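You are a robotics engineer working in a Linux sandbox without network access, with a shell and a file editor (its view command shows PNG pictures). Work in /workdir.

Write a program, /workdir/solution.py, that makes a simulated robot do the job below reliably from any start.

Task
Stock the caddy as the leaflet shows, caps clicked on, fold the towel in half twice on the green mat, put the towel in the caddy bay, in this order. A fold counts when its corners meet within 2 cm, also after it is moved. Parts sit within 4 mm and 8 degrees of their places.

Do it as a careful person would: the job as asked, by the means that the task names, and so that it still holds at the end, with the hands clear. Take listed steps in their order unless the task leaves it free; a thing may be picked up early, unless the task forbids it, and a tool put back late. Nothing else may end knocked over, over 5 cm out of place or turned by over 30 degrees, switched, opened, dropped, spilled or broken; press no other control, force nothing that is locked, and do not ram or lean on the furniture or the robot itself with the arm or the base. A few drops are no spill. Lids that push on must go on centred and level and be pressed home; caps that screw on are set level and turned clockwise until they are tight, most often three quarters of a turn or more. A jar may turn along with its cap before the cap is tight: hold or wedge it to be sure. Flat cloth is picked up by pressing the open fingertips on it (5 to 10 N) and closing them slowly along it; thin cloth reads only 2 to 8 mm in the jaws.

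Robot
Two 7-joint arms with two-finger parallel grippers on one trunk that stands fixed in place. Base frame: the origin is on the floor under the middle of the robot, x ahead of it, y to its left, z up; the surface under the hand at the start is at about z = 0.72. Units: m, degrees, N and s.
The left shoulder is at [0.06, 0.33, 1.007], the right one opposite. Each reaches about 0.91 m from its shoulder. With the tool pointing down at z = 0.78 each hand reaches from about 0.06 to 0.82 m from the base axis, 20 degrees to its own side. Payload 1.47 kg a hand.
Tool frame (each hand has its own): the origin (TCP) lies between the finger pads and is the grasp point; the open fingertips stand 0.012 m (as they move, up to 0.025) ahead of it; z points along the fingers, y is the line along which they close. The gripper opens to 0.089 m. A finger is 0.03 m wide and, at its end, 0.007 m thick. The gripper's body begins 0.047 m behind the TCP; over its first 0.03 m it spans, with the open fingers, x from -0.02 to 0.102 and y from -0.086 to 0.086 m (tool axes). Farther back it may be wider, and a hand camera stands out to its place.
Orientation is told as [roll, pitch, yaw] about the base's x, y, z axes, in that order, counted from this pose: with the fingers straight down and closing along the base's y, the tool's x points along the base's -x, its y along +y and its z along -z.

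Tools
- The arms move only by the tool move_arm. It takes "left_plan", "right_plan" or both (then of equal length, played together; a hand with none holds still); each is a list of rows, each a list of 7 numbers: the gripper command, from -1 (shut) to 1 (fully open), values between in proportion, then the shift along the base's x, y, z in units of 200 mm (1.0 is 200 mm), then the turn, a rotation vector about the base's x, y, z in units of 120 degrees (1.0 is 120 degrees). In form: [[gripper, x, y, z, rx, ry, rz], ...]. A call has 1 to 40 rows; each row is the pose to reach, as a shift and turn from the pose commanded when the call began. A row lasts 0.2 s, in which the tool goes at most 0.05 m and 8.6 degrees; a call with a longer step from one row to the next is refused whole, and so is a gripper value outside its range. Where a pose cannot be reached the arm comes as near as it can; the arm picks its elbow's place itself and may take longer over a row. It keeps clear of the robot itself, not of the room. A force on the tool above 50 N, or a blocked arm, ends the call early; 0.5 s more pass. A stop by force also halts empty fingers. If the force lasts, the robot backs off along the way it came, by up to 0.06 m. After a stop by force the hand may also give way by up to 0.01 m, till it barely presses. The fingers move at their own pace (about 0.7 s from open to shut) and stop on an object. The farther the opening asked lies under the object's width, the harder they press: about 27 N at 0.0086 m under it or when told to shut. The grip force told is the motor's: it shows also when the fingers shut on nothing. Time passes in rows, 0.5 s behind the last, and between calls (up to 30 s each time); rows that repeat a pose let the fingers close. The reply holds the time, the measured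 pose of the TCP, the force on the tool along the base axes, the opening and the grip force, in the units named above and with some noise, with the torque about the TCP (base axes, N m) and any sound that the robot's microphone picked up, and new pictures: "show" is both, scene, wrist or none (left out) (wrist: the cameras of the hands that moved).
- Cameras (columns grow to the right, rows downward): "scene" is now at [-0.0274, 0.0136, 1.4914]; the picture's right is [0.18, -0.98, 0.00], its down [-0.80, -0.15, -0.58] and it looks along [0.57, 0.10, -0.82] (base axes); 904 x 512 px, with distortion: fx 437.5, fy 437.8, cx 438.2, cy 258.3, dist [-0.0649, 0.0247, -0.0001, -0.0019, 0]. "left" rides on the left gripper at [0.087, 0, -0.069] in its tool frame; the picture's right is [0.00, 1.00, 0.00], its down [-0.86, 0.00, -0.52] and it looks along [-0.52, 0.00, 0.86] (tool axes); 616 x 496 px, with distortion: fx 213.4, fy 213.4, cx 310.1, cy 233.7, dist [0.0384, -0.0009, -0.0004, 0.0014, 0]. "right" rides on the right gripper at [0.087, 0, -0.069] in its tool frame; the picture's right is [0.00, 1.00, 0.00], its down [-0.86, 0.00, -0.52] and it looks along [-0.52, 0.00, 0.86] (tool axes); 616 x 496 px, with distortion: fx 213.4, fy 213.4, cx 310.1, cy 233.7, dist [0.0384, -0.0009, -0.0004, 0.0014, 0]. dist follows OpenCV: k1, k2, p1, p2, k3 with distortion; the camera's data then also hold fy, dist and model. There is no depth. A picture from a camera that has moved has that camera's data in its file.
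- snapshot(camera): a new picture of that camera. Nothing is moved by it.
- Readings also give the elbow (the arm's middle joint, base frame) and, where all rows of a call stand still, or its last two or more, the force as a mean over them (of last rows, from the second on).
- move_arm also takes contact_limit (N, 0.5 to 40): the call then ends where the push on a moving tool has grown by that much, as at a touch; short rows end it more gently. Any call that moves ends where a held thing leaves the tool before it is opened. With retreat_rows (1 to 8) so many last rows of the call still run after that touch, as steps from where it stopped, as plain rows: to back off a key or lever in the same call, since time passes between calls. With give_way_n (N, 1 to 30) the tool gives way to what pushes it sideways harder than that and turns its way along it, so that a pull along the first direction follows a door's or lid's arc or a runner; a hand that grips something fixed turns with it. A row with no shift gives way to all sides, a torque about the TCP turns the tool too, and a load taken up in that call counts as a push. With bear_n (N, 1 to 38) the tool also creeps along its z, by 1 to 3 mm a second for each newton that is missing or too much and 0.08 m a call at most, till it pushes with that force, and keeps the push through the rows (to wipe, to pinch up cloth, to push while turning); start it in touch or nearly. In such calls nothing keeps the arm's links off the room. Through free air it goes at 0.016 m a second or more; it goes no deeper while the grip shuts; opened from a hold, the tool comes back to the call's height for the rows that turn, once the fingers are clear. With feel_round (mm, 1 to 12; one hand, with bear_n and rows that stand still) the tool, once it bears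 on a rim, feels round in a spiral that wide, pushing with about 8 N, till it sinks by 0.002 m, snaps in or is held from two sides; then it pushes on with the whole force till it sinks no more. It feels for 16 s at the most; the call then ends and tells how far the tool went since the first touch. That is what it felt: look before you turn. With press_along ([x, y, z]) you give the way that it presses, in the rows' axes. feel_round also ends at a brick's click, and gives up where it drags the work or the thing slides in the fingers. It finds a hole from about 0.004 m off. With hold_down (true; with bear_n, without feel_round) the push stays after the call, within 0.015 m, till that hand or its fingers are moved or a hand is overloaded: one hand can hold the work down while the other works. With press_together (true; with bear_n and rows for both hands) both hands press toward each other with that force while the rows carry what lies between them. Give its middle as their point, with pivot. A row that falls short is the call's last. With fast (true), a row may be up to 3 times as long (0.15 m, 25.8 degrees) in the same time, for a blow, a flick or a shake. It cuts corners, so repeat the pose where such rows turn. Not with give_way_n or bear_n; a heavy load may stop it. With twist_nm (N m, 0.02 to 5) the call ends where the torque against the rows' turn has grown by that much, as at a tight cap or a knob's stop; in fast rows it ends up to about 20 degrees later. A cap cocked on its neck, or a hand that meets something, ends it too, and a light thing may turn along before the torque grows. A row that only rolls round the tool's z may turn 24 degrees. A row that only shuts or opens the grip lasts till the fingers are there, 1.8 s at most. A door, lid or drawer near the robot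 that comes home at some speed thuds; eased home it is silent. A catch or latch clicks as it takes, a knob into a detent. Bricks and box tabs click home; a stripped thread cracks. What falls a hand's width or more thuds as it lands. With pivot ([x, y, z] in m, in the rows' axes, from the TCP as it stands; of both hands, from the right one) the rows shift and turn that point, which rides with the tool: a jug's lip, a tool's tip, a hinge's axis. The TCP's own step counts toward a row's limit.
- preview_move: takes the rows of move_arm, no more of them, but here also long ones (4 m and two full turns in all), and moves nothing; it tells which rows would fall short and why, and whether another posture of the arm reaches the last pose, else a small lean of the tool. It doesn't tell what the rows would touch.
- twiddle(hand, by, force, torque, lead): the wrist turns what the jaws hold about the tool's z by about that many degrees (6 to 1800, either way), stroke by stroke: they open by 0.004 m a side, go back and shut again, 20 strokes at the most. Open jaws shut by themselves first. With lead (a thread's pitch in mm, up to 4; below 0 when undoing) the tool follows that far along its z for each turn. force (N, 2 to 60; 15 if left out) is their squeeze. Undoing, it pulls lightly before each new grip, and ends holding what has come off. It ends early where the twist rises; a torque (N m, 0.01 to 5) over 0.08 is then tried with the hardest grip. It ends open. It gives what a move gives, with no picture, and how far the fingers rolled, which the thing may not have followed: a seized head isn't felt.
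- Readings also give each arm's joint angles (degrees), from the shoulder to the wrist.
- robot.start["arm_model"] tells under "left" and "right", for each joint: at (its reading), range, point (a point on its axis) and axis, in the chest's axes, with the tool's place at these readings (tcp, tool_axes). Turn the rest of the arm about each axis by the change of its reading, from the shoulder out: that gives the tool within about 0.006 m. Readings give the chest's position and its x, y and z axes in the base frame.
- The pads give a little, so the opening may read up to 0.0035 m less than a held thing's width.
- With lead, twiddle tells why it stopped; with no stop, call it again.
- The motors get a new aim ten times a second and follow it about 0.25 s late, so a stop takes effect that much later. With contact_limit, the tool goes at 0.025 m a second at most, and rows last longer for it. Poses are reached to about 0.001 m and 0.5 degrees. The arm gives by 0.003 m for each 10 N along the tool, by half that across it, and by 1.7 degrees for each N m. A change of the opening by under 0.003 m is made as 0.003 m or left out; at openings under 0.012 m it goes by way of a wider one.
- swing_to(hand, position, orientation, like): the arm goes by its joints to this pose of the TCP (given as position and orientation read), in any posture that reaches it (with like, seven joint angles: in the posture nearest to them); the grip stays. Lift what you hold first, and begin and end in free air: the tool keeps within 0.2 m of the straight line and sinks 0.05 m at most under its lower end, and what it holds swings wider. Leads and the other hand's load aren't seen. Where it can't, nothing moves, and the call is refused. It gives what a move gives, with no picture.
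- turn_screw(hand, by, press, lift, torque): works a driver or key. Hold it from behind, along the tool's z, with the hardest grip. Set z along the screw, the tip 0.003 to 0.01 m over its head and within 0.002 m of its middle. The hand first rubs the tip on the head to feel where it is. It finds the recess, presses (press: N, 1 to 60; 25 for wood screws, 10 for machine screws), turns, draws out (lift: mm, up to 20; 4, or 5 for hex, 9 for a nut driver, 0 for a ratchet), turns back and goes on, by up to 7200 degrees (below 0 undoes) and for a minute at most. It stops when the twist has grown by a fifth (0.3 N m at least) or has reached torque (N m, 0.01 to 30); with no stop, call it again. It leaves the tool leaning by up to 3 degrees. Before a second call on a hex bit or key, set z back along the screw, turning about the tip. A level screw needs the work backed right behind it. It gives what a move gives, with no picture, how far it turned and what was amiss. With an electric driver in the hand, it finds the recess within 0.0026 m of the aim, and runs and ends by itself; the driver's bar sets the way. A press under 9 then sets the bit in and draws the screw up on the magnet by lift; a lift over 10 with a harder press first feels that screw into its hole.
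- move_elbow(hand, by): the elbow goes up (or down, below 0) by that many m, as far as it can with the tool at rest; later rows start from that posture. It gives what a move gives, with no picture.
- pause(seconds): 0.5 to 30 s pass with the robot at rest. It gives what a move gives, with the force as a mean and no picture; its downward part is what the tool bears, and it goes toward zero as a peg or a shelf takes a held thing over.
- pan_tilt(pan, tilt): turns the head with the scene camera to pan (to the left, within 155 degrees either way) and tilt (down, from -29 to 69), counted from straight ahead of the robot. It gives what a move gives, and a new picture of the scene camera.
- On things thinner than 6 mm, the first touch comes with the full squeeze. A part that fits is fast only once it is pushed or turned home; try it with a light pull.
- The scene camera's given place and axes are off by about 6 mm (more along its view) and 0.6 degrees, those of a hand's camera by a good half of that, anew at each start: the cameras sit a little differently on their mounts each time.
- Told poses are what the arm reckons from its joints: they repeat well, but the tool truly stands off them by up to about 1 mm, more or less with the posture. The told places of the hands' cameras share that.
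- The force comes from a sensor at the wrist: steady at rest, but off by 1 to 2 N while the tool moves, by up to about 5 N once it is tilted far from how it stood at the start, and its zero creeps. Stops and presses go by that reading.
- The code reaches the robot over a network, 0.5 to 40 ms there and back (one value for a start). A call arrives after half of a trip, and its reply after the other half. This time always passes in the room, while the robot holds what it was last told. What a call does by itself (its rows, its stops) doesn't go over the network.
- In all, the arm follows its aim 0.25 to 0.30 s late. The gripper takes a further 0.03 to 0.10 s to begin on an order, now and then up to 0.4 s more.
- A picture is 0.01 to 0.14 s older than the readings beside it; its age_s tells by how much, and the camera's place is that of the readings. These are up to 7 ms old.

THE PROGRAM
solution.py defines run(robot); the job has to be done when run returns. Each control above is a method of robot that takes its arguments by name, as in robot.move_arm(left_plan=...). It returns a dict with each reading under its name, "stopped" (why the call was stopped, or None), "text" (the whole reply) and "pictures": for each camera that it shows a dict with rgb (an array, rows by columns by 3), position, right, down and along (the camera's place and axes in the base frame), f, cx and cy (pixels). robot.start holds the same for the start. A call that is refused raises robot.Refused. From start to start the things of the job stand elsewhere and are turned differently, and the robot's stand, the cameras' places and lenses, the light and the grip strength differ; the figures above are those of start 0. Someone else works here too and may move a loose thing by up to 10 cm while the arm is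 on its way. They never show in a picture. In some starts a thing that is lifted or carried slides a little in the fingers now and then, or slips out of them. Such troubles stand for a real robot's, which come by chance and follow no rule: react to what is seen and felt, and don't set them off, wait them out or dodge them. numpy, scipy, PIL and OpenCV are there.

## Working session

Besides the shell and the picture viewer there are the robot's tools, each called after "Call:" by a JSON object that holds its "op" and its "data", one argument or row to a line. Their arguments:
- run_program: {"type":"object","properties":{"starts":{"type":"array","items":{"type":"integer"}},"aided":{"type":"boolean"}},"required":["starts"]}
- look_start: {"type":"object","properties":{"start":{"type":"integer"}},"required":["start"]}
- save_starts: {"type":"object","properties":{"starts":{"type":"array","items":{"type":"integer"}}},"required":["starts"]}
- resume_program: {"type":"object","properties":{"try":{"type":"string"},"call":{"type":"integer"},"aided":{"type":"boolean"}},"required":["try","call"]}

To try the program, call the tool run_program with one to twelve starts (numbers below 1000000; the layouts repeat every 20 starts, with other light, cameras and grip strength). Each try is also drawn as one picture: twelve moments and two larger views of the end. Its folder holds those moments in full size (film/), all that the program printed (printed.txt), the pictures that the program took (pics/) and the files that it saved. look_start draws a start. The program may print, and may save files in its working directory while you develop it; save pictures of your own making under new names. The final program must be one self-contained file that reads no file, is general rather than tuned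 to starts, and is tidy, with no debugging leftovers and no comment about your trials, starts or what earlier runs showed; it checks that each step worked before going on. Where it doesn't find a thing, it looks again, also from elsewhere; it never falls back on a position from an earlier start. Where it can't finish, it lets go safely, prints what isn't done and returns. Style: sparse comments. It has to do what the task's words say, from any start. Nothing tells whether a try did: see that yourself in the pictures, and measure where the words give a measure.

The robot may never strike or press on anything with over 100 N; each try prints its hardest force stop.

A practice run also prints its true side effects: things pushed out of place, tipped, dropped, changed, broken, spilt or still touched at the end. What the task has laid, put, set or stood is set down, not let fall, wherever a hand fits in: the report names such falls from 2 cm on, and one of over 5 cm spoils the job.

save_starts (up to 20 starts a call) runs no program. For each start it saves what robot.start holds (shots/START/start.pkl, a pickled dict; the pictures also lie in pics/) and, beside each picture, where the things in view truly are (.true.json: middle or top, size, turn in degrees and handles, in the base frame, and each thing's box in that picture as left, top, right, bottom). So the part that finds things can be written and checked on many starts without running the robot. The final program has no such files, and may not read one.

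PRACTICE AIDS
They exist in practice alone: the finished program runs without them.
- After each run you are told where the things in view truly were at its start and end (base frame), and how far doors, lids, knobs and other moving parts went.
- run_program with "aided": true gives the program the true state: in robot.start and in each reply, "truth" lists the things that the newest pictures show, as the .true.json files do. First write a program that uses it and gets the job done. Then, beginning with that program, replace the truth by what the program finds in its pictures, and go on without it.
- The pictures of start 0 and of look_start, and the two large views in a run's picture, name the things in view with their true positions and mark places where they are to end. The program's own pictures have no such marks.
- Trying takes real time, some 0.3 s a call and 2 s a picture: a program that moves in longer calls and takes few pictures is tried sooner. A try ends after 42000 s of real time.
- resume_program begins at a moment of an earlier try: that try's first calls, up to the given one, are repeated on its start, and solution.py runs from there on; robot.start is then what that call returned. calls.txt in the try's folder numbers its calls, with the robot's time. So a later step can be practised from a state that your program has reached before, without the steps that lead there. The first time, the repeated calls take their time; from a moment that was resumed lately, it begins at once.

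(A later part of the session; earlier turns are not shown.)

```bash
cd /workdir && wc -l src/*.py dev/*.py && cat src/00_head.py src/10_motion.py
```

```text
    66 src/00_head.py
   184 src/10_motion.py
   139 src/20_caddy.py
   293 src/30_parts.py
    81 src/35_grips.py
   104 src/40_mat.py
    83 src/50_cloth.py
   227 src/60_towel.py
   343 src/70_stock.py
   102 dev/base.py
    25 dev/cl.py
    24 dev/clr.py
    94 dev/dbg.py
    21 dev/dry.py
    16 dev/e1.py
     9 dev/e10.py
    25 dev/e11.py
    43 dev/e12.py
    37 dev/e13.py
    17 dev/e14.py
    26 dev/e15.py
    26 dev/e16.py
    22 dev/e17.py
     5 dev/e18.py
    66 dev/e19.py
    32 dev/e2.py
    61 dev/e20.py
    56 dev/e21.py
    79 dev/e22.py
    85 dev/e23.py
    15 dev/e3.py
    21 dev/e4.py
    40 dev/e5.py
    51 dev/e6.py
    45 dev/e7.py
    33 dev/e8.py
     8 dev/e9.py
    46 dev/hem.py
    29 dev/kin.py
    17 dev/lib.py
    30 dev/mock.py
    10 dev/ortho.py
    18 dev/sheet.py
    11 dev/t2.py
    22 dev/t3.py
    17 dev/t_caddy.py
    22 dev/t_held.py
    20 dev/t_parts.py
    32 dev/t_plan.py
    10 dev/util.py
  2888 total
"""Stock the cleaning caddy, fold the towel twice on the mat and lay it in the caddy's bay."""
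import functools
import itertools
import math

import cv2
import numpy as np
from scipy import ndimage, optimize
from scipy.spatial.transform import Rotation as Rot

TABLE = 0.72
MAT = TABLE + 0.002
HANDS = ('left', 'right')
FULL = 0.089
TOOL_AT_REST = np.diag([-1.0, 1.0, -1.0])
UP = np.array([0.0, 0.0, 1.0])


class Failed(Exception):
    """The job can't be finished."""


class Missed(Exception):
    """A step went wrong, but can be tried again after a fresh look."""


def unit(v):
    return np.asarray(v, float) / max(np.linalg.norm(v), 1e-12)


def at(xy, z):
    return np.array([xy[0], xy[1], z], float)


def heading(v):
    return math.degrees(math.atan2(v[1], v[0]))


def toward(angle):
    return np.array([math.cos(math.radians(angle)), math.sin(math.radians(angle))])


def wrap(angle):
    return (angle + 180) % 360 - 180


def turn2(angle):
    c, s = toward(angle)
    return np.array([[c, -s], [s, c]])


def attitude(yaw, pitch=0.0):
    return Rot.from_euler('xyz', [0, pitch, yaw], degrees=True)


def lean(tilt, direction):
    """Rotation that swings the fingers by tilt degrees toward a compass direction."""
    return Rot.from_rotvec(at(toward(direction - 90), 0) * math.radians(tilt))


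def split(rot):
    """A hand's rotation as a lean (rotation vector) and a yaw."""
    axis = rot.apply(UP)
    tilt = unit(np.cross(UP, axis)) * math.acos(np.clip(axis[2], -1, 1))
    return tilt, math.degrees((Rot.from_rotvec(-tilt) * rot).as_rotvec()[2])


# ---------------------------------------------------------------- cameras and arms

class View:
    """A picture with its camera; fix is the mounting error (shift, rotation vector), gap the hand's opening."""

    def __init__(self, picture, fix=np.zeros(6), gap=None):
        self.picture, self.fix, self.gap = picture, fix, gap
        self.rgb = picture['rgb']
        axes = np.array([picture['right'], picture['down'], picture['along']], float)
        self.pos = np.array(picture['position'], float) + fix[:3] @ axes
        self.axes = Rot.from_rotvec(fix[3:]).as_matrix() @ axes
        self.f = np.array([picture['f'], picture.get('fy', picture['f'])], float)
        self.centre = np.array([picture['cx'], picture['cy']], float)
        self.dist = np.array(picture.get('dist', np.zeros(5)), float)

    def with_fix(self, fix):
        return View(self.picture, fix, self.gap)

    def project(self, points):
        q = (np.asarray(points, float) - self.pos) @ self.axes.T
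        depth = np.maximum(q[..., 2], 1e-6)
        x, y = np.clip(q[..., 0] / depth, -2.2, 2.2), np.clip(q[..., 1] / depth, -2.2, 2.2)
        k1, k2, p1, p2, k3 = self.dist
        r2 = x * x + y * y
        gain = 1 + r2 * (k1 + r2 * (k2 + r2 * k3))
        return np.stack([x * gain + 2 * p1 * x * y + p2 * (r2 + 2 * x * x),
                         y * gain + 2 * p2 * x * y + p1 * (r2 + 2 * y * y)], -1) * self.f + self.centre

    def rays(self, pixels):
        pixels = np.asarray(pixels, float)
        lens = np.array([[self.f[0], 0, self.centre[0]], [0, self.f[1], self.centre[1]], [0, 0, 1]])
        flat = cv2.undistortPointsIter(pixels.reshape(-1, 1, 2), lens, self.dist, None, None, (3, 20, 1e-9))
        rays = np.c_[flat.reshape(-1, 2), np.ones(len(flat))] @ self.axes
        return (rays / np.linalg.norm(rays, axis=1)[:, None]).reshape(pixels.shape[:-1] + (3,))

    def on_level(self, pixels, z):
        rays = self.rays(pixels)
        return self.pos + rays * ((z - self.pos[2]) / rays[..., 2])[..., None]

    def sample(self, image, points, outside=0):
        uv = self.project(points).astype(np.float32)
        grid = uv.reshape(-1, uv.shape[-2], 2)
        values = cv2.remap(image, grid, None, cv2.INTER_LINEAR, borderValue=(outside,) * 4)
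        return values.reshape(uv.shape[:-1] + image.shape[2:])


class Chain:
    """Kinematics of one arm."""

    def __init__(self, model, chest):
        self.at = np.radians(model['at'])
        self.low, self.high = np.radians(model['range']).T
        self.points = np.array(model['point']) + chest
        self.axes = np.array([unit(a) for a in model['axis']])
        self.skews = np.array([np.cross(np.eye(3), a) for a in self.axes])
        self.tcp = np.array(model['tcp']) + chest
        self.tool = Rot.from_matrix(np.array(model['tool_axes']).T).as_matrix()
        self.shoulder = self.points[0]
        self.side = np.sign(self.shoulder[1])

    def forward(self, joints):
        rot, shift, points, axes = np.eye(3), np.zeros(3), [], []
        for axis, skew, point, angle in zip(self.axes, self.skews, self.points, joints - self.at):
            points.append(rot @ point + shift)
            axes.append(rot @ axis)
            step = np.eye(3) + math.sin(angle) * skew + (1 - math.cos(angle)) * skew @ skew
            shift = shift + rot @ (point - step @ point)
            rot = rot @ step
        return rot @ self.tcp + shift, rot @ self.tool, np.array(points), np.array(axes)

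    def wrist(self, pos, rot):
        return pos + rot.apply([0, 0, 0.245])

    def twist(self, pos, rot):
        """Rough angle of the last joint with the elbow up."""
        return wrap(180 + self.side * (split(rot)[1] - heading(self.wrist(pos, rot) - self.shoulder)))

    def posture(self, pos, rot, elbow=0.0, bent=30.0):
        """Joint angles for a pose with joint 3 held at elbow degrees, or None."""
        first = -self.side * heading(self.wrist(pos, rot) - self.shoulder)
        joints = np.radians([first - 0.8 * elbow, 30, elbow, 85, 0, 60, self.twist(pos, rot)])
        aim, free = rot.as_matrix() @ TOOL_AT_REST, [0, 1, 3, 4, 5, 6]
        for _ in range(30):
            tcp, tool, points, axes = self.forward(joints)
            error = np.r_[pos - tcp, 0.3 * cv2.Rodrigues(aim @ tool.T)[0].ravel()]
            if np.linalg.norm(error) < 3e-4:
                joints = np.degrees(joints)
                joints[6] = wrap(joints[6])
                inside = np.all((joints > np.degrees(self.low) + 6) & (joints < np.degrees(self.high) - 6))
                return joints if inside and joints[3] > bent else None
            jacobian = np.c_[np.cross(axes, tcp - points), 0.3 * axes].T[:, free]
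            step = jacobian.T @ np.linalg.solve(jacobian @ jacobian.T + 1e-4 * np.eye(6), error)
            joints[free] += step * min(1, 0.5 / np.abs(step).max())
        return None


class Arms:
    """Absolute moves on top of the robot's relative rows."""

    def __init__(self, robot):
        self.robot = robot
        self.reply = robot.start
        chest = np.array(self.reply['chest position'])
        self.chain = {h: Chain(robot.start['arm_model'][h], chest) for h in HANDS}
        self.gap = {h: FULL for h in HANDS}
        self.aim = {h: self.pose(h) for h in HANDS}
        self.fix = {name: np.zeros(6) for name in (*HANDS, 'scene')}
        self.short = False
        self.snaps = 0

    def pose(self, hand):
        return (np.array(self.reply[hand + '_position'], float),
                Rot.from_euler('xyz', self.reply[hand + '_orientation'], degrees=True))

    def force(self, hand):
        return np.array(self.reply[hand + '_force'], float)

    def opening(self, hand):
        return self.reply[hand + '_opening']

    def look(self, camera):
        picture = self.robot.snapshot(camera=camera)['pictures'][camera]
        return View(picture, self.fix[camera], self.opening(camera) if camera in HANDS else None)

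    def line(self, hand, pos=None, rot=None, gap=None, step=0.045, count=None, start=None):
        """Rows (position, rotation, gap) along a straight line, turning the way the wrist can."""
        pos0, rot0 = start[:2] if start else self.aim[hand]
        pos = pos0 if pos is None else np.array(pos, float)
        rot = rot0 if rot is None else rot
        gap = (start[2] if start else self.gap[hand]) if gap is None else gap
        (tilt0, yaw0), (tilt, yaw) = split(rot0), split(rot)
        chain = self.chain[hand]
        wanted = chain.side * (chain.twist(pos, rot) - chain.twist(pos0, rot0))
        turn = wrap(yaw - yaw0)
        if abs(turn) > 5:
            turn = wanted + wrap(turn - wanted)
        angle = math.hypot(turn, math.degrees(np.linalg.norm(tilt - tilt0)))
        count = max(count or 1, math.ceil(np.linalg.norm(pos - pos0) / step), math.ceil(angle / 7.5))
        return [(pos0 + (pos - pos0) * t, Rot.from_rotvec(tilt0 + (tilt - tilt0) * t) * attitude(yaw0 + turn * t), gap)
                for t in np.arange(1, count + 1) / count]

    def play(self, ways, **options):
        """Run the rows of one or both hands; True if all of them ran."""
        count = max(len(way) for way in ways.values())
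        ways = {h: list(way) + [way[-1]] * (count - len(way)) for h, way in ways.items()}
        first = 0
        while first < count:
            plans = {h: [[min(1.0, 2 * gap / FULL - 1), *((pos - self.aim[h][0]) / 0.2),
                          *(np.degrees((rot * self.aim[h][1].inv()).as_rotvec()) / 120)]
                         for pos, rot, gap in way[first:first + 40]] for h, way in ways.items()}
            size = min(next((i for i, row in enumerate(plan) if np.linalg.norm(row[4:]) > 1.4), len(plan))
                       for plan in plans.values())
            self.reply = self.robot.move_arm(
                **{h + '_plan': np.array(plan[:size]).tolist() for h, plan in plans.items()}, **options)
            first += size
            self.short = 'out of reach' in self.reply['text']
            self.snaps += 'snap' in self.reply['text'] or 'click' in self.reply['text']
            astray = self.short or bool(self.reply['stopped'])
            for h, way in ways.items():
                pos, rot, self.gap[h] = way[first - 1]
                drifted = np.linalg.norm(self.force(h)) < 2 and np.linalg.norm(self.pose(h)[0] - pos) > 0.002
                self.aim[h] = self.pose(h) if astray or drifted or 'bear_n' in options else (pos, rot)
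            if astray:
                return False
        return True

    def move(self, hand, pos=None, rot=None, gap=None, step=0.045, count=None, **options):
        return self.play({hand: self.line(hand, pos, rot, gap, step, count)}, **options)

    def swing(self, hand, pos, rot, elbow=0.0):
        """Go by the joints to a pose in free air, in a known posture."""
        joints = self.chain[hand].posture(pos, rot, elbow)
        if joints is None:
            return False
        try:
            self.reply = self.robot.swing_to(hand=hand, position=[float(v) for v in pos], like=joints.tolist(),
                                             orientation=rot.as_euler('xyz', degrees=True).tolist())
        except self.robot.Refused:
            return False
        arrived = np.linalg.norm(self.pose(hand)[0] - pos) < 0.004 and not self.reply['stopped']
        self.aim[hand] = (np.array(pos, float), rot) if arrived else self.pose(hand)
        return arrived
```

```bash
cd /workdir && cat src/40_mat.py src/50_cloth.py src/60_towel.py
```

```text
# ---------------------------------------------------------------- the mat and the towel in pictures

class Mat:
    def __init__(self, x, y, yaw, depth, width):
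        self.xy, self.yaw, self.half = np.array([x, y], float), float(yaw), np.array([depth, width]) / 2

    def world(self, uv):
        return self.xy + np.asarray(uv, float) @ turn2(self.yaw).T

    def local(self, xy):
        return (np.asarray(xy, float) - self.xy) @ turn2(self.yaw)


def channels(view):
    return cv2.split(cv2.GaussianBlur(view.rgb.astype(np.float32), (0, 0), 0.7) + 1)


def green_map(view):
    r, g, b = channels(view)
    return ramp(g / r, 1.15, 1.3) * ramp(g / b, 0.9, 1.0) * ramp(g, 15, 25)


def yellow_map(view):
    r, g, b = channels(view)
    return ramp(b / np.minimum(r, g), 0.62, 0.42) * ramp(g / r, 1.3, 1.15) * ramp(g / r, 0.55, 0.62) * ramp(g, 20, 30)


def largest_patch(mask):
    labels, count = ndimage.label(mask)
    return labels == 1 + np.bincount(labels.ravel(), minlength=2)[1:].argmax() if count else mask


def spot_mat(view):
    """The mat's rough place in a picture of the table, or None."""
    grid = level_grid((0.6, 0.2), (0.4, 0.6), 0.004, MAT)
    green = largest_patch(ndimage.binary_opening(view.sample(green_map(view), grid) > 0.5, iterations=3))
    if green.sum() * 0.004 ** 2 < 0.05:
        return None
    centre, size, angle = cv2.minAreaRect(grid[green][:, :2].astype(np.float32))
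    quarter = round(angle / 90)
    return Mat(*centre, angle - 90 * quarter, *(size[::-1] if quarter % 2 else size))


def mat_rims(view, mat, reach):
    """Pixels on the mat's edges, each with its edge's outward normal in the mat's axes."""
    grey, green = log_grey(view), green_map(view)
    offsets = np.linspace(-reach, reach, 25)
    pixels, normals = [], []
    for normal in np.array([(1, 0), (0, 1), (-1, 0), (0, -1)]):
        line = (normal + np.linspace(-0.95, 0.95, 40)[:, None] * normal[::-1]) * mat.half
        inner, outer = (view.sample(grey, lifted(mat.world(line[:, None] + (offsets + d)[:, None] * normal), MAT), 9)
                        for d in (-0.001, 0.001))
        offset, strength = peak_offsets(np.exp(outer) - np.exp(inner), offsets)
        rim = line + offset[:, None] * normal
        keep = (strength > 12) & (outer.max(1) < 8) & (view.sample(green, lifted(mat.world(rim - 0.006 * normal), MAT)) > 0.5)
        rim = view.project(lifted(mat.world(rim), MAT))
        keep &= in_sight(view, rim)
        pixels.append(rim[keep])
        normals.append(np.tile(normal, (keep.sum(), 1)))
    return np.vstack(pixels), np.vstack(normals)


def fit_mat(views, mat):
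    """Refine the mat and the mounting errors of the cameras in views {camera: [view, ...]} together."""
    prior = np.concatenate([[*mat.xy, mat.yaw, *(2 * mat.half)], *(seen[0].fix for seen in views.values())])
    spread = np.array([0.03, 0.03, 5, 0.03, 0.03] + [0.005, 0.005, 0.005, 0.009, 0.009, 0.009] * len(views))

    def unpack(values):
        return Mat(*values[:5]), [view.with_fix(fix) for fix, seen in zip(values[5:].reshape(-1, 6), views.values())
                                  for view in seen]

    def misfit(values, rims):
        mat, fixed = unpack(values)
        errors = [(mat.local(view.on_level(pixels, MAT)[:, :2]) * normals).sum(1) - np.abs(normals) @ mat.half
                  for view, (pixels, normals) in zip(fixed, rims) if len(pixels)]
        return np.concatenate([*errors, (values - prior) / spread * 0.001])

    state = prior
    for reach in (0.03, 0.012, 0.005, 0.003):
        mat, fixed = unpack(state)
        rims = [mat_rims(view, mat, reach) for view in fixed]
        state = optimize.least_squares(misfit, state, args=(rims,), loss='cauchy', f_scale=reach / 4, x_scale=spread,
                                       max_nfev=15).x
    return Mat(*state[:5]), dict(zip(views, state[5:].reshape(-1, 6)))


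def cloth_points(view, centre, half, cell=0.001, z=MAT + 0.002):
    """Points of the mat's level that the towel covers in a picture."""
    grid = level_grid(centre, half, cell, z)
    mask = (view.sample(yellow_map(view), grid) > 0.5) & in_sight(view, view.project(grid))
    return grid[largest_patch(ndimage.binary_opening(mask))][:, :2]


def cloth_tip(points, inward):
    """The outermost of the points against a compass direction, and the direction in which the cloth lies from it."""
    for _ in range(2):
        depth = points @ toward(inward)
        tip = points[depth < depth.min() + 0.004].mean(0)
        tip += toward(inward) * (depth.min() - tip @ toward(inward))
        near = points[np.linalg.norm(points - tip, axis=1) < 0.045]
        inward += np.clip(wrap(heading(near.mean(0) - tip) - inward), -20, 20)
    return tip, inward


# ---------------------------------------------------------------- handling cloth

TIP = 0.025
FINGER = 0.015


def gentle(poses):
    return all(np.linalg.norm(b[0] - a[0]) < 0.048 and (b[1] * a[1].inv()).magnitude() < math.radians(8.2)
               for a, b in zip(poses, poses[1:]))


class Hands:
    """Moves of the fingertips. A stance is (tip, nose, pitch, roll): the compass direction of the hand's camera
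    side, how far the fingers point that way, and how far to the left of it. The hands lean further where their
    reach needs it."""

    def __init__(self, arms):
        self.arms = arms
        self.bearing = {}

    def tip(self, hand):
        pos, rot = self.arms.aim[hand]
        return pos - rot.apply(UP) * TIP

    def pose(self, hand, tip, nose, pitch, roll=0):
        rot = lean(roll, nose + 90) * attitude(nose + 180, pitch)
        home, axis = self.arms.chain[hand].shoulder - tip, rot.apply(UP)
        far = np.linalg.norm(home)
        least, most = np.arccos(np.clip((far ** 2 + 0.27 ** 2 - np.array([0.3, 0.695]) ** 2) / (2 * far * 0.27), -1, 0.97))
        angle = math.acos(axis @ home / far)
        rot = Rot.from_rotvec(unit(np.cross(home, axis)) * (np.clip(angle, least, most) - angle)) * rot
        return tip + rot.apply(UP) * TIP, rot

    def enter(self, hand, tip, nose, pitch=0):
        self.bearing[hand] = (nose, pitch, 0)
        return self.arms.swing(hand, *self.pose(hand, np.array(tip, float), nose, pitch))

    def park(self, hand):
        return self.enter(hand, [0.3, self.arms.chain[hand].side * 0.55, 1.03], 0)

    def go(self, ways, step=0.04, gap=None, **options):
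        """Follow ways {hand: [stance, ...]} of equal length together; a stance may be cut short."""
        arms = self.arms
        rows = {h: [(*arms.aim[h], None)] for h in ways}
        last = {h: (self.tip(h), *self.bearing[h]) for h in ways}
        for goals in zip(*ways.values()):
            goals = {h: (np.array(goal[0], float), *goal[1:], *last[h][len(goal):]) for h, goal in zip(ways, goals)}
            least = max(math.ceil(np.linalg.norm(goals[h][0] - last[h][0]) / step - 1e-6) for h in ways) or 1
            for count in range(least, least + 60):
                legs = {h: [self.pose(h, *(a + (b - a) * t for a, b in zip(last[h], goals[h])))
                            for t in np.arange(1, count + 1) / count] for h in ways}
                if all(gentle(legs[h]) and gentle([self.pose(h, *last[h]), legs[h][0]]) for h in ways):
                    break
            for h in ways:
                if not gentle([rows[h][-1], legs[h][0]]):
                    legs[h] = arms.line(h, *legs[h][0], start=rows[h][-1]) + legs[h][1:]
                rows[h] += [(*leg[:2], arms.gap[h] if gap is None else gap) for leg in legs[h]]
            last = goals
        self.bearing.update({h: last[h][1:] for h in ways})
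        return arms.play({h: rows[h][1:] for h in ways}, **options)

    def over(self, point, nose, pitch, height):
        """The stance that has the fingers' rear corners at a height over a point of the mat."""
        c, s = toward(pitch)
        return at(point + FINGER * c * toward(nose), MAT + height + FINGER * abs(s)), nose, pitch, 0

    def pinch(self, spots, gap, force=6):
        """Pinch up cloth at spots {hand: (point, nose, pitch)}; returns the openings."""
        arms = self.arms
        self.go({h: [self.over(*spot, 0.04), self.over(*spot, 0.004)] for h, spot in spots.items()}, gap=gap, step=0.02)
        press = {'bear_n': force, 'press_along': [0, 0, -1]}
        arms.play({h: [(*arms.aim[h], gap)] * 4 for h in spots}, **press)
        arms.play({h: [(*arms.aim[h], g) for g in np.linspace(gap, 0.014, 5)[1:]] for h in spots}, **press)
        arms.play({h: [(arms.aim[h][0] + 0.005 * UP, arms.aim[h][1], g) for g in (0.014, 0.014, 0)] for h in spots})
        self.go({h: [(self.tip(h) + 0.03 * UP,)] for h in spots}, step=0.015)
        for h in spots: brief(arms, h, ' up')
        return {h: arms.opening(h) for h in spots}

    def release(self, hands, gap=0.03):
        self.arms.play({h: [(*self.arms.aim[h], gap)] for h in hands})
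        self.go({h: [(self.tip(h) + self.arms.aim[h][1].apply(UP) * 0.05,)] for h in hands}, step=0.02)


# ---------------------------------------------------------------- the towel

SIDE = 0.32
PITCH = 25
HOLDS = 0.0012
INSET = 0.025
ACROSS = 120
AHEAD = -10


class Towel:
    def __init__(self, arms):
        self.arms, self.hands, self.mat = arms, Hands(arms), None

    def park(self, hand):
        self.hands.enter(hand, [0.3, self.arms.chain[hand].side * 0.55, 1.03], 0)

    def survey(self, cameras):
        """Find the mat, and learn from its edges how the cameras are mounted."""
        arms, hands = self.arms, self.hands
        for hand in HANDS:
            self.park(hand)
        views = {'scene': [arms.look('scene')]}
        rough = spot_mat(views['scene'][0])
        for hand in cameras:
            views[hand] = []
            side = arms.chain[hand].side
            for k, (uv, z, nose) in enumerate((((-0.13, -0.06 + 0.1 * side), 0.96, -50), ((-0.1, -0.1), 0.88, 30), ((-0.06, -0.02 + 0.05 * side), 0.95, 100))):
                stance = (at(rough.world(uv), z + 0.05 * (side < 0)), side * nose, 0)
                if k == 0:
                    hands.enter(hand, *stance)
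                else:
                    hands.go({hand: [stance]})
                views[hand].append(arms.look(hand))
            self.park(hand)
        self.mat, fixes = fit_mat(views, rough)
        arms.fix.update(fixes)
        log('mat', self.mat.xy, self.mat.yaw, self.mat.half * 2, {k: v.round(4).tolist() for k, v in fixes.items()})

    def seen(self, camera='scene', centre=None, half=None):
        view = self.arms.look(camera)
        if centre is None:
            return cloth_points(view, self.mat.xy, self.mat.half + 0.03, 0.002)
        return cloth_points(view, centre, half)

    def scoop(self, tips, inset=0.02, gap=0.06):
        """Pinch the tips {hand: (point, direction of the cloth)} after a close look at each."""
        hands = self.hands
        hands.go({h: [(at(hands.tip(h), max(0.84, hands.tip(h)[2])),), hands.over(point, nose, PITCH, 0.1),
                      hands.over(point, nose, PITCH, 0.045)] for h, (point, nose) in tips.items()}, gap=gap)
        spots = {}
        for hand, (point, nose) in tips.items():
            points = self.seen(hand, point, 0.07)
            if len(points) < 200:
                raise Failed('the towel is not where it was')
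            point, nose = cloth_tip(points, nose)
            log('scoop', hand, point.round(3), round(nose), 'from', tips[hand])
            spots[hand] = (point + inset * toward(nose), nose, PITCH)
        for more in (0, 0.012):
            opening = hands.pinch({h: (p + more * toward(nose), nose, pitch) for h, (p, nose, pitch) in spots.items()}, gap + more)
            spots = {h: spot for h, spot in spots.items() if opening[h] < HOLDS}
            if not spots:
                return
        raise Failed('the pinch caught no cloth')

    def trail(self, hand, spot, direction, length):
        """Let the towel hang from one hand, then lay its lowest tip out behind it."""
        hands = self.hands
        way = toward(direction)
        nose = hands.bearing[hand][0]
        hands.go({hand: [(at(hands.tip(hand), 1.05), nose, 0), (at(spot - 0.03 * way, MAT + length + 0.03),)]})
        corners(self.arms)
        hands.go({hand: [(at(spot + s * way, MAT + length - sink),)
                         for s, sink in ((0, 0.01), (0.1, 0.06), (0.2, 0.12), (0.27, 0.19))]}, step=0.03)
        corners(self.arms)
        return cloth_tip(self.seen('scene', spot + 0.06 * way, 0.12), direction)

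    def stretch(self, middle, direction, noses, least, most):
        """Draw the held points apart until the cloth is taut; returns the span."""
        hands = self.hands
        way = at(toward(direction), 0)
        side = {h: self.arms.chain[h].side * way / 2 for h in HANDS}
        hands.go({h: [(middle + side[h] * least, noses[h], 0)] for h in HANDS})
        hands.go({h: [(middle + side[h] * most,)] for h in HANDS}, step=0.005, contact_limit=3)
        span = np.linalg.norm(hands.tip('left') - hands.tip('right'))
        log('span', round(span, 3), [self.arms.opening(h) for h in HANDS])
        return span

    def sweep(self, middle, direction, span, path, **options):
        """Carry the held edge along a path of (advance, height[, pitch]); direction points to the left hand."""
        way, ahead = toward(direction), toward(direction - 90)
        hands = self.hands
        return hands.go({h: [(at(middle + self.arms.chain[h].side * way * span / 2 + ahead * s, MAT + z),
                              hands.bearing[h][0], *more) for s, z, *more in path] for h in HANDS}, step=0.03, **options)

    def spread(self):
        arms, hands, mat = self.arms, self.hands, self.mat
        points = self.seen()
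        middle = points.mean(0)
        reach = (points - middle) @ np.array([toward(a + 180) for a in range(-90, 91, 10)]).T
        tip, nose = cloth_tip(points, -90 + 10 * reach.max(0).argmax())
        hands.enter('left', at(tip, 0.9), nose, PITCH)
        self.scoop({'left': (tip, nose)}, 0.03, 0.07)

        tip, nose = self.trail('left', mat.world([-0.15, -0.14]), 55, 0.41)
        hands.enter('right', at(tip - 0.1 * toward(nose), 1.0), nose, PITCH)
        self.scoop({'right': (tip, nose)})
        hands.go({'right': [(at(hands.tip('right'), 0.85),)]})
        hands.release(['left'], 0.04)
        hands.go({'left': [(at(mat.world([-0.1, 0.3]), 1.0), -90, 0)]})

        spot = mat.world([-0.13, 0.08])
        spot[1] = min(spot[1], -0.33 + math.sqrt(0.74 ** 2 - (spot[0] - 0.06) ** 2))
        tip, nose = self.trail('right', spot, -90, 0.43)
        self.scoop({'left': (tip, nose)})

        middle = mat.world([-0.16, 0.06])
        hands.go({'left': [(at(hands.tip('left'), 0.97),)], 'right': [(at(hands.tip('right'), 1.0),)]})
        span = self.stretch(at(middle, MAT + 0.28), 65, {'left': -115, 'right': 65}, 0.3, 0.44)
        corners(arms)
        self.sweep(middle, 65, span - 0.006, ((-0.02, 0.23), (0.02, 0.2), (0.12, 0.15), (0.2, 0.09), (0.26, 0.02)))
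        corners(arms)
        hands.release(['left'], 0.04)
        hands.go({'left': [(at(hands.tip('left') + [0, 0.05, 0], 0.9),)]})
        corners(arms)
        tip, nose = cloth_tip(self.seen(), -25)
        self.scoop({'left': (tip, nose)})

        middle = mat.world([-0.22, -0.01])
        hands.go({'left': [(at(hands.tip('left') + [0.05, -0.02, 0], 0.9),)], 'right': [(at(hands.tip('right') + [-0.05, 0.03, 0], 0.9),)]})
        span = self.stretch(at(middle, MAT + 0.36), 90, {'left': -45, 'right': 45}, 0.2, 0.32)
        corners(arms)
        self.sweep(middle, 90, span - 0.006, ((-0.03, 0.32), (0.0, 0.29), (0.08, 0.25), (0.18, 0.17), (0.28, 0.07), (0.32, 0.02)))
        hands.release(HANDS, 0.04)
        hands.go({h: [(at(hands.tip(h), 0.9),)] for h in HANDS})
        for hand in HANDS:
            self.park(hand)
        corners(arms)

    def abreast(self, middle, across, span, height, splay, pitch=(PITCH, PITCH)):
        """Stances of two hands that hold an edge; across points to the left one, and each nose is turned by its
        splay from straight ahead toward the other hand."""
        return {h: (at(middle + side * toward(across) * span / 2, MAT + height), across - 90 - side * turn, tilt, 0)
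                for h, side, turn, tilt in zip(HANDS, (1, -1), splay, pitch)}

    def both(self, stances, **options):
        return self.hands.go({h: [stance[h] for stance in stances] for h in HANDS}, **options)

    def span(self):
        return np.linalg.norm(self.hands.tip('left') - self.hands.tip('right'))

    def let_go(self, hands, gap):
        """Open, and draw the fingers back along the pinched ridge."""
        self.arms.play({h: [(*self.arms.aim[h], gap)] for h in hands})
        self.hands.go({h: [(self.hands.tip(h) + at(-back * toward(self.hands.bearing[h][0]), up),)
                           for back, up in ((0.015, 0.012), (0.03, 0.07))] for h in hands}, step=0.02)

    def fold_once(self):
        """Pinch the middles of the side edges, so that the halves hang together, and lay them down."""
        arms, hands, mat = self.arms, self.hands, self.mat
        points = self.seen()
        corners_ = {h: cloth_tip(points, -45 * side)[0] for h, side in zip(HANDS, (1, -1))}
        half = 0.18 if np.linalg.norm(corners_['left'] - corners_['right']) < 0.33 else 0.15
        ends = {}
        for hand, side in zip(HANDS, (1, -1)):
            ring = points[np.abs(np.linalg.norm(points - corners_[hand], axis=1) - half - 0.001) < 0.002]
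            ends[hand] = ring[np.argsort(side * ring[:, 1])[-3:]].mean(0)
        across = heading(ends['left'] - ends['right'])
        log('fold 1', corners_, ends, across)
        spots = {h: (ends[h] - side * 0.007 * toward(across), across - 90 - 90 * side, PITCH) for h, side in zip(HANDS, (1, -1))}
        for hand, (point, nose, pitch) in spots.items():
            hands.enter(hand, at(point - 0.03 * toward(nose), 0.9), nose, pitch)
        log(hands.pinch(spots, 0.05)); corners(arms)
        middle, span = (ends['left'] + ends['right']) / 2, self.span() - 0.004
        way = toward(ACROSS + 90)
        start = mat.world([-0.06, -0.015]) - (half / 2 + 0.02) * way
        hang = half - 0.02
        self.both([self.abreast(middle, across, span, 0.12, (90, 90)),
                   self.abreast(start - 0.015 * way, ACROSS, span, hang + 0.045, (90, 90))], step=0.03)
        self.both([self.abreast(start - 0.015 * way, ACROSS, span + 0.06, hang + 0.045, (90, 90))], step=0.005, contact_limit=1.5)
        span = self.span() - 0.003
        log('span', span); corners(arms)
        self.both([self.abreast(start + s * way, ACROSS, span, z, (90, 90)) for s, z in
                   ((0, hang), (0.03, hang - 0.025), (hang + 0.005, 0.025), (hang + 0.015, 0.013))], step=0.02)
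        corners(arms)
        self.let_go(HANDS, 0.022)
        hands.go({h: [(at(hands.tip(h), 0.92),)] for h in HANDS})
        for hand in HANDS:
            hands.park(hand)
        corners(arms)

    def fold_twice(self):
        arms, hands, mat = self.arms, self.hands, self.mat
        points = self.seen()
        tips = {'right': cloth_tip(points, ACROSS + 45), 'left': cloth_tip(points, ACROSS - 45)}
        hands.enter('right', at(tips['right'][0], 0.95), tips['right'][1], PITCH)
        self.scoop({'right': tips['right']}, INSET, 0.075); corners(arms, 'right')
        hands.go({'right': [(hands.tip('right') + at(0.008 * toward(ACROSS + 90), -0.01), hands.bearing['right'][0], 40)]})
        hands.enter('left', at(tips['left'][0] - 0.03 * toward(tips['left'][1]), 0.92), tips['left'][1], PITCH)
        self.scoop({'left': tips['left']}, INSET, 0.075); corners(arms, 'left')
        middle, span = (hands.tip('left') + hands.tip('right'))[:2] / 2, self.span()
        log('span0', span)
        form = ((30, 45), (35, PITCH))
        way = toward(AHEAD)
        start = mat.world([-0.17, -0.05])
        self.both([self.abreast(middle + 0.05 * toward(ACROSS), ACROSS + 90, span, 0.15, *form),
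                   self.abreast(middle + 0.08 * toward(ACROSS), ACROSS + 80, span, 0.3, *form),
                   self.abreast(start - 0.015 * way, AHEAD + 90, span, 0.32, *form)], step=0.03)
        self.both([self.abreast(start - 0.015 * way, AHEAD + 90, span + 0.05, 0.32, *form)], step=0.005, contact_limit=1.5)
        span = self.span() - 0.003
        log('span', span, arms.opening('left'), arms.opening('right')); corners(arms)
        self.both([self.abreast(start + s * way, AHEAD + 90, span, z, *form) for s, z in
                   ((0, 0.275), (0.03, 0.25), (0.19, 0.125))], step=0.02)
        c = corners(arms); corners(arms, 'left'); corners(arms, 'right')
        corner = c[np.argsort(c[:, 2])[:2], :2].mean(0)
        end = corner + (INSET + 0.0136) * toward(AHEAD + 45) + span / 2 * toward(AHEAD + 90)
        self.both([self.abreast(end + s * way, AHEAD + 90, span, z, *form) for s, z in
                   ((0.12, 0.122), (0.065, 0.103), (0.02, 0.058), (0.003, 0.025), (0, 0.014))], step=0.02)
        spread_of(arms, 'placed', 'right')
        self.let_go(HANDS, 0.03)
        spread_of(arms, 'free', 'right')
        hands.go({h: [(at(hands.tip(h), 0.92),)] for h in HANDS})
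        for hand in HANDS:
            hands.park(hand)
        spread_of(arms, 'parked')
```

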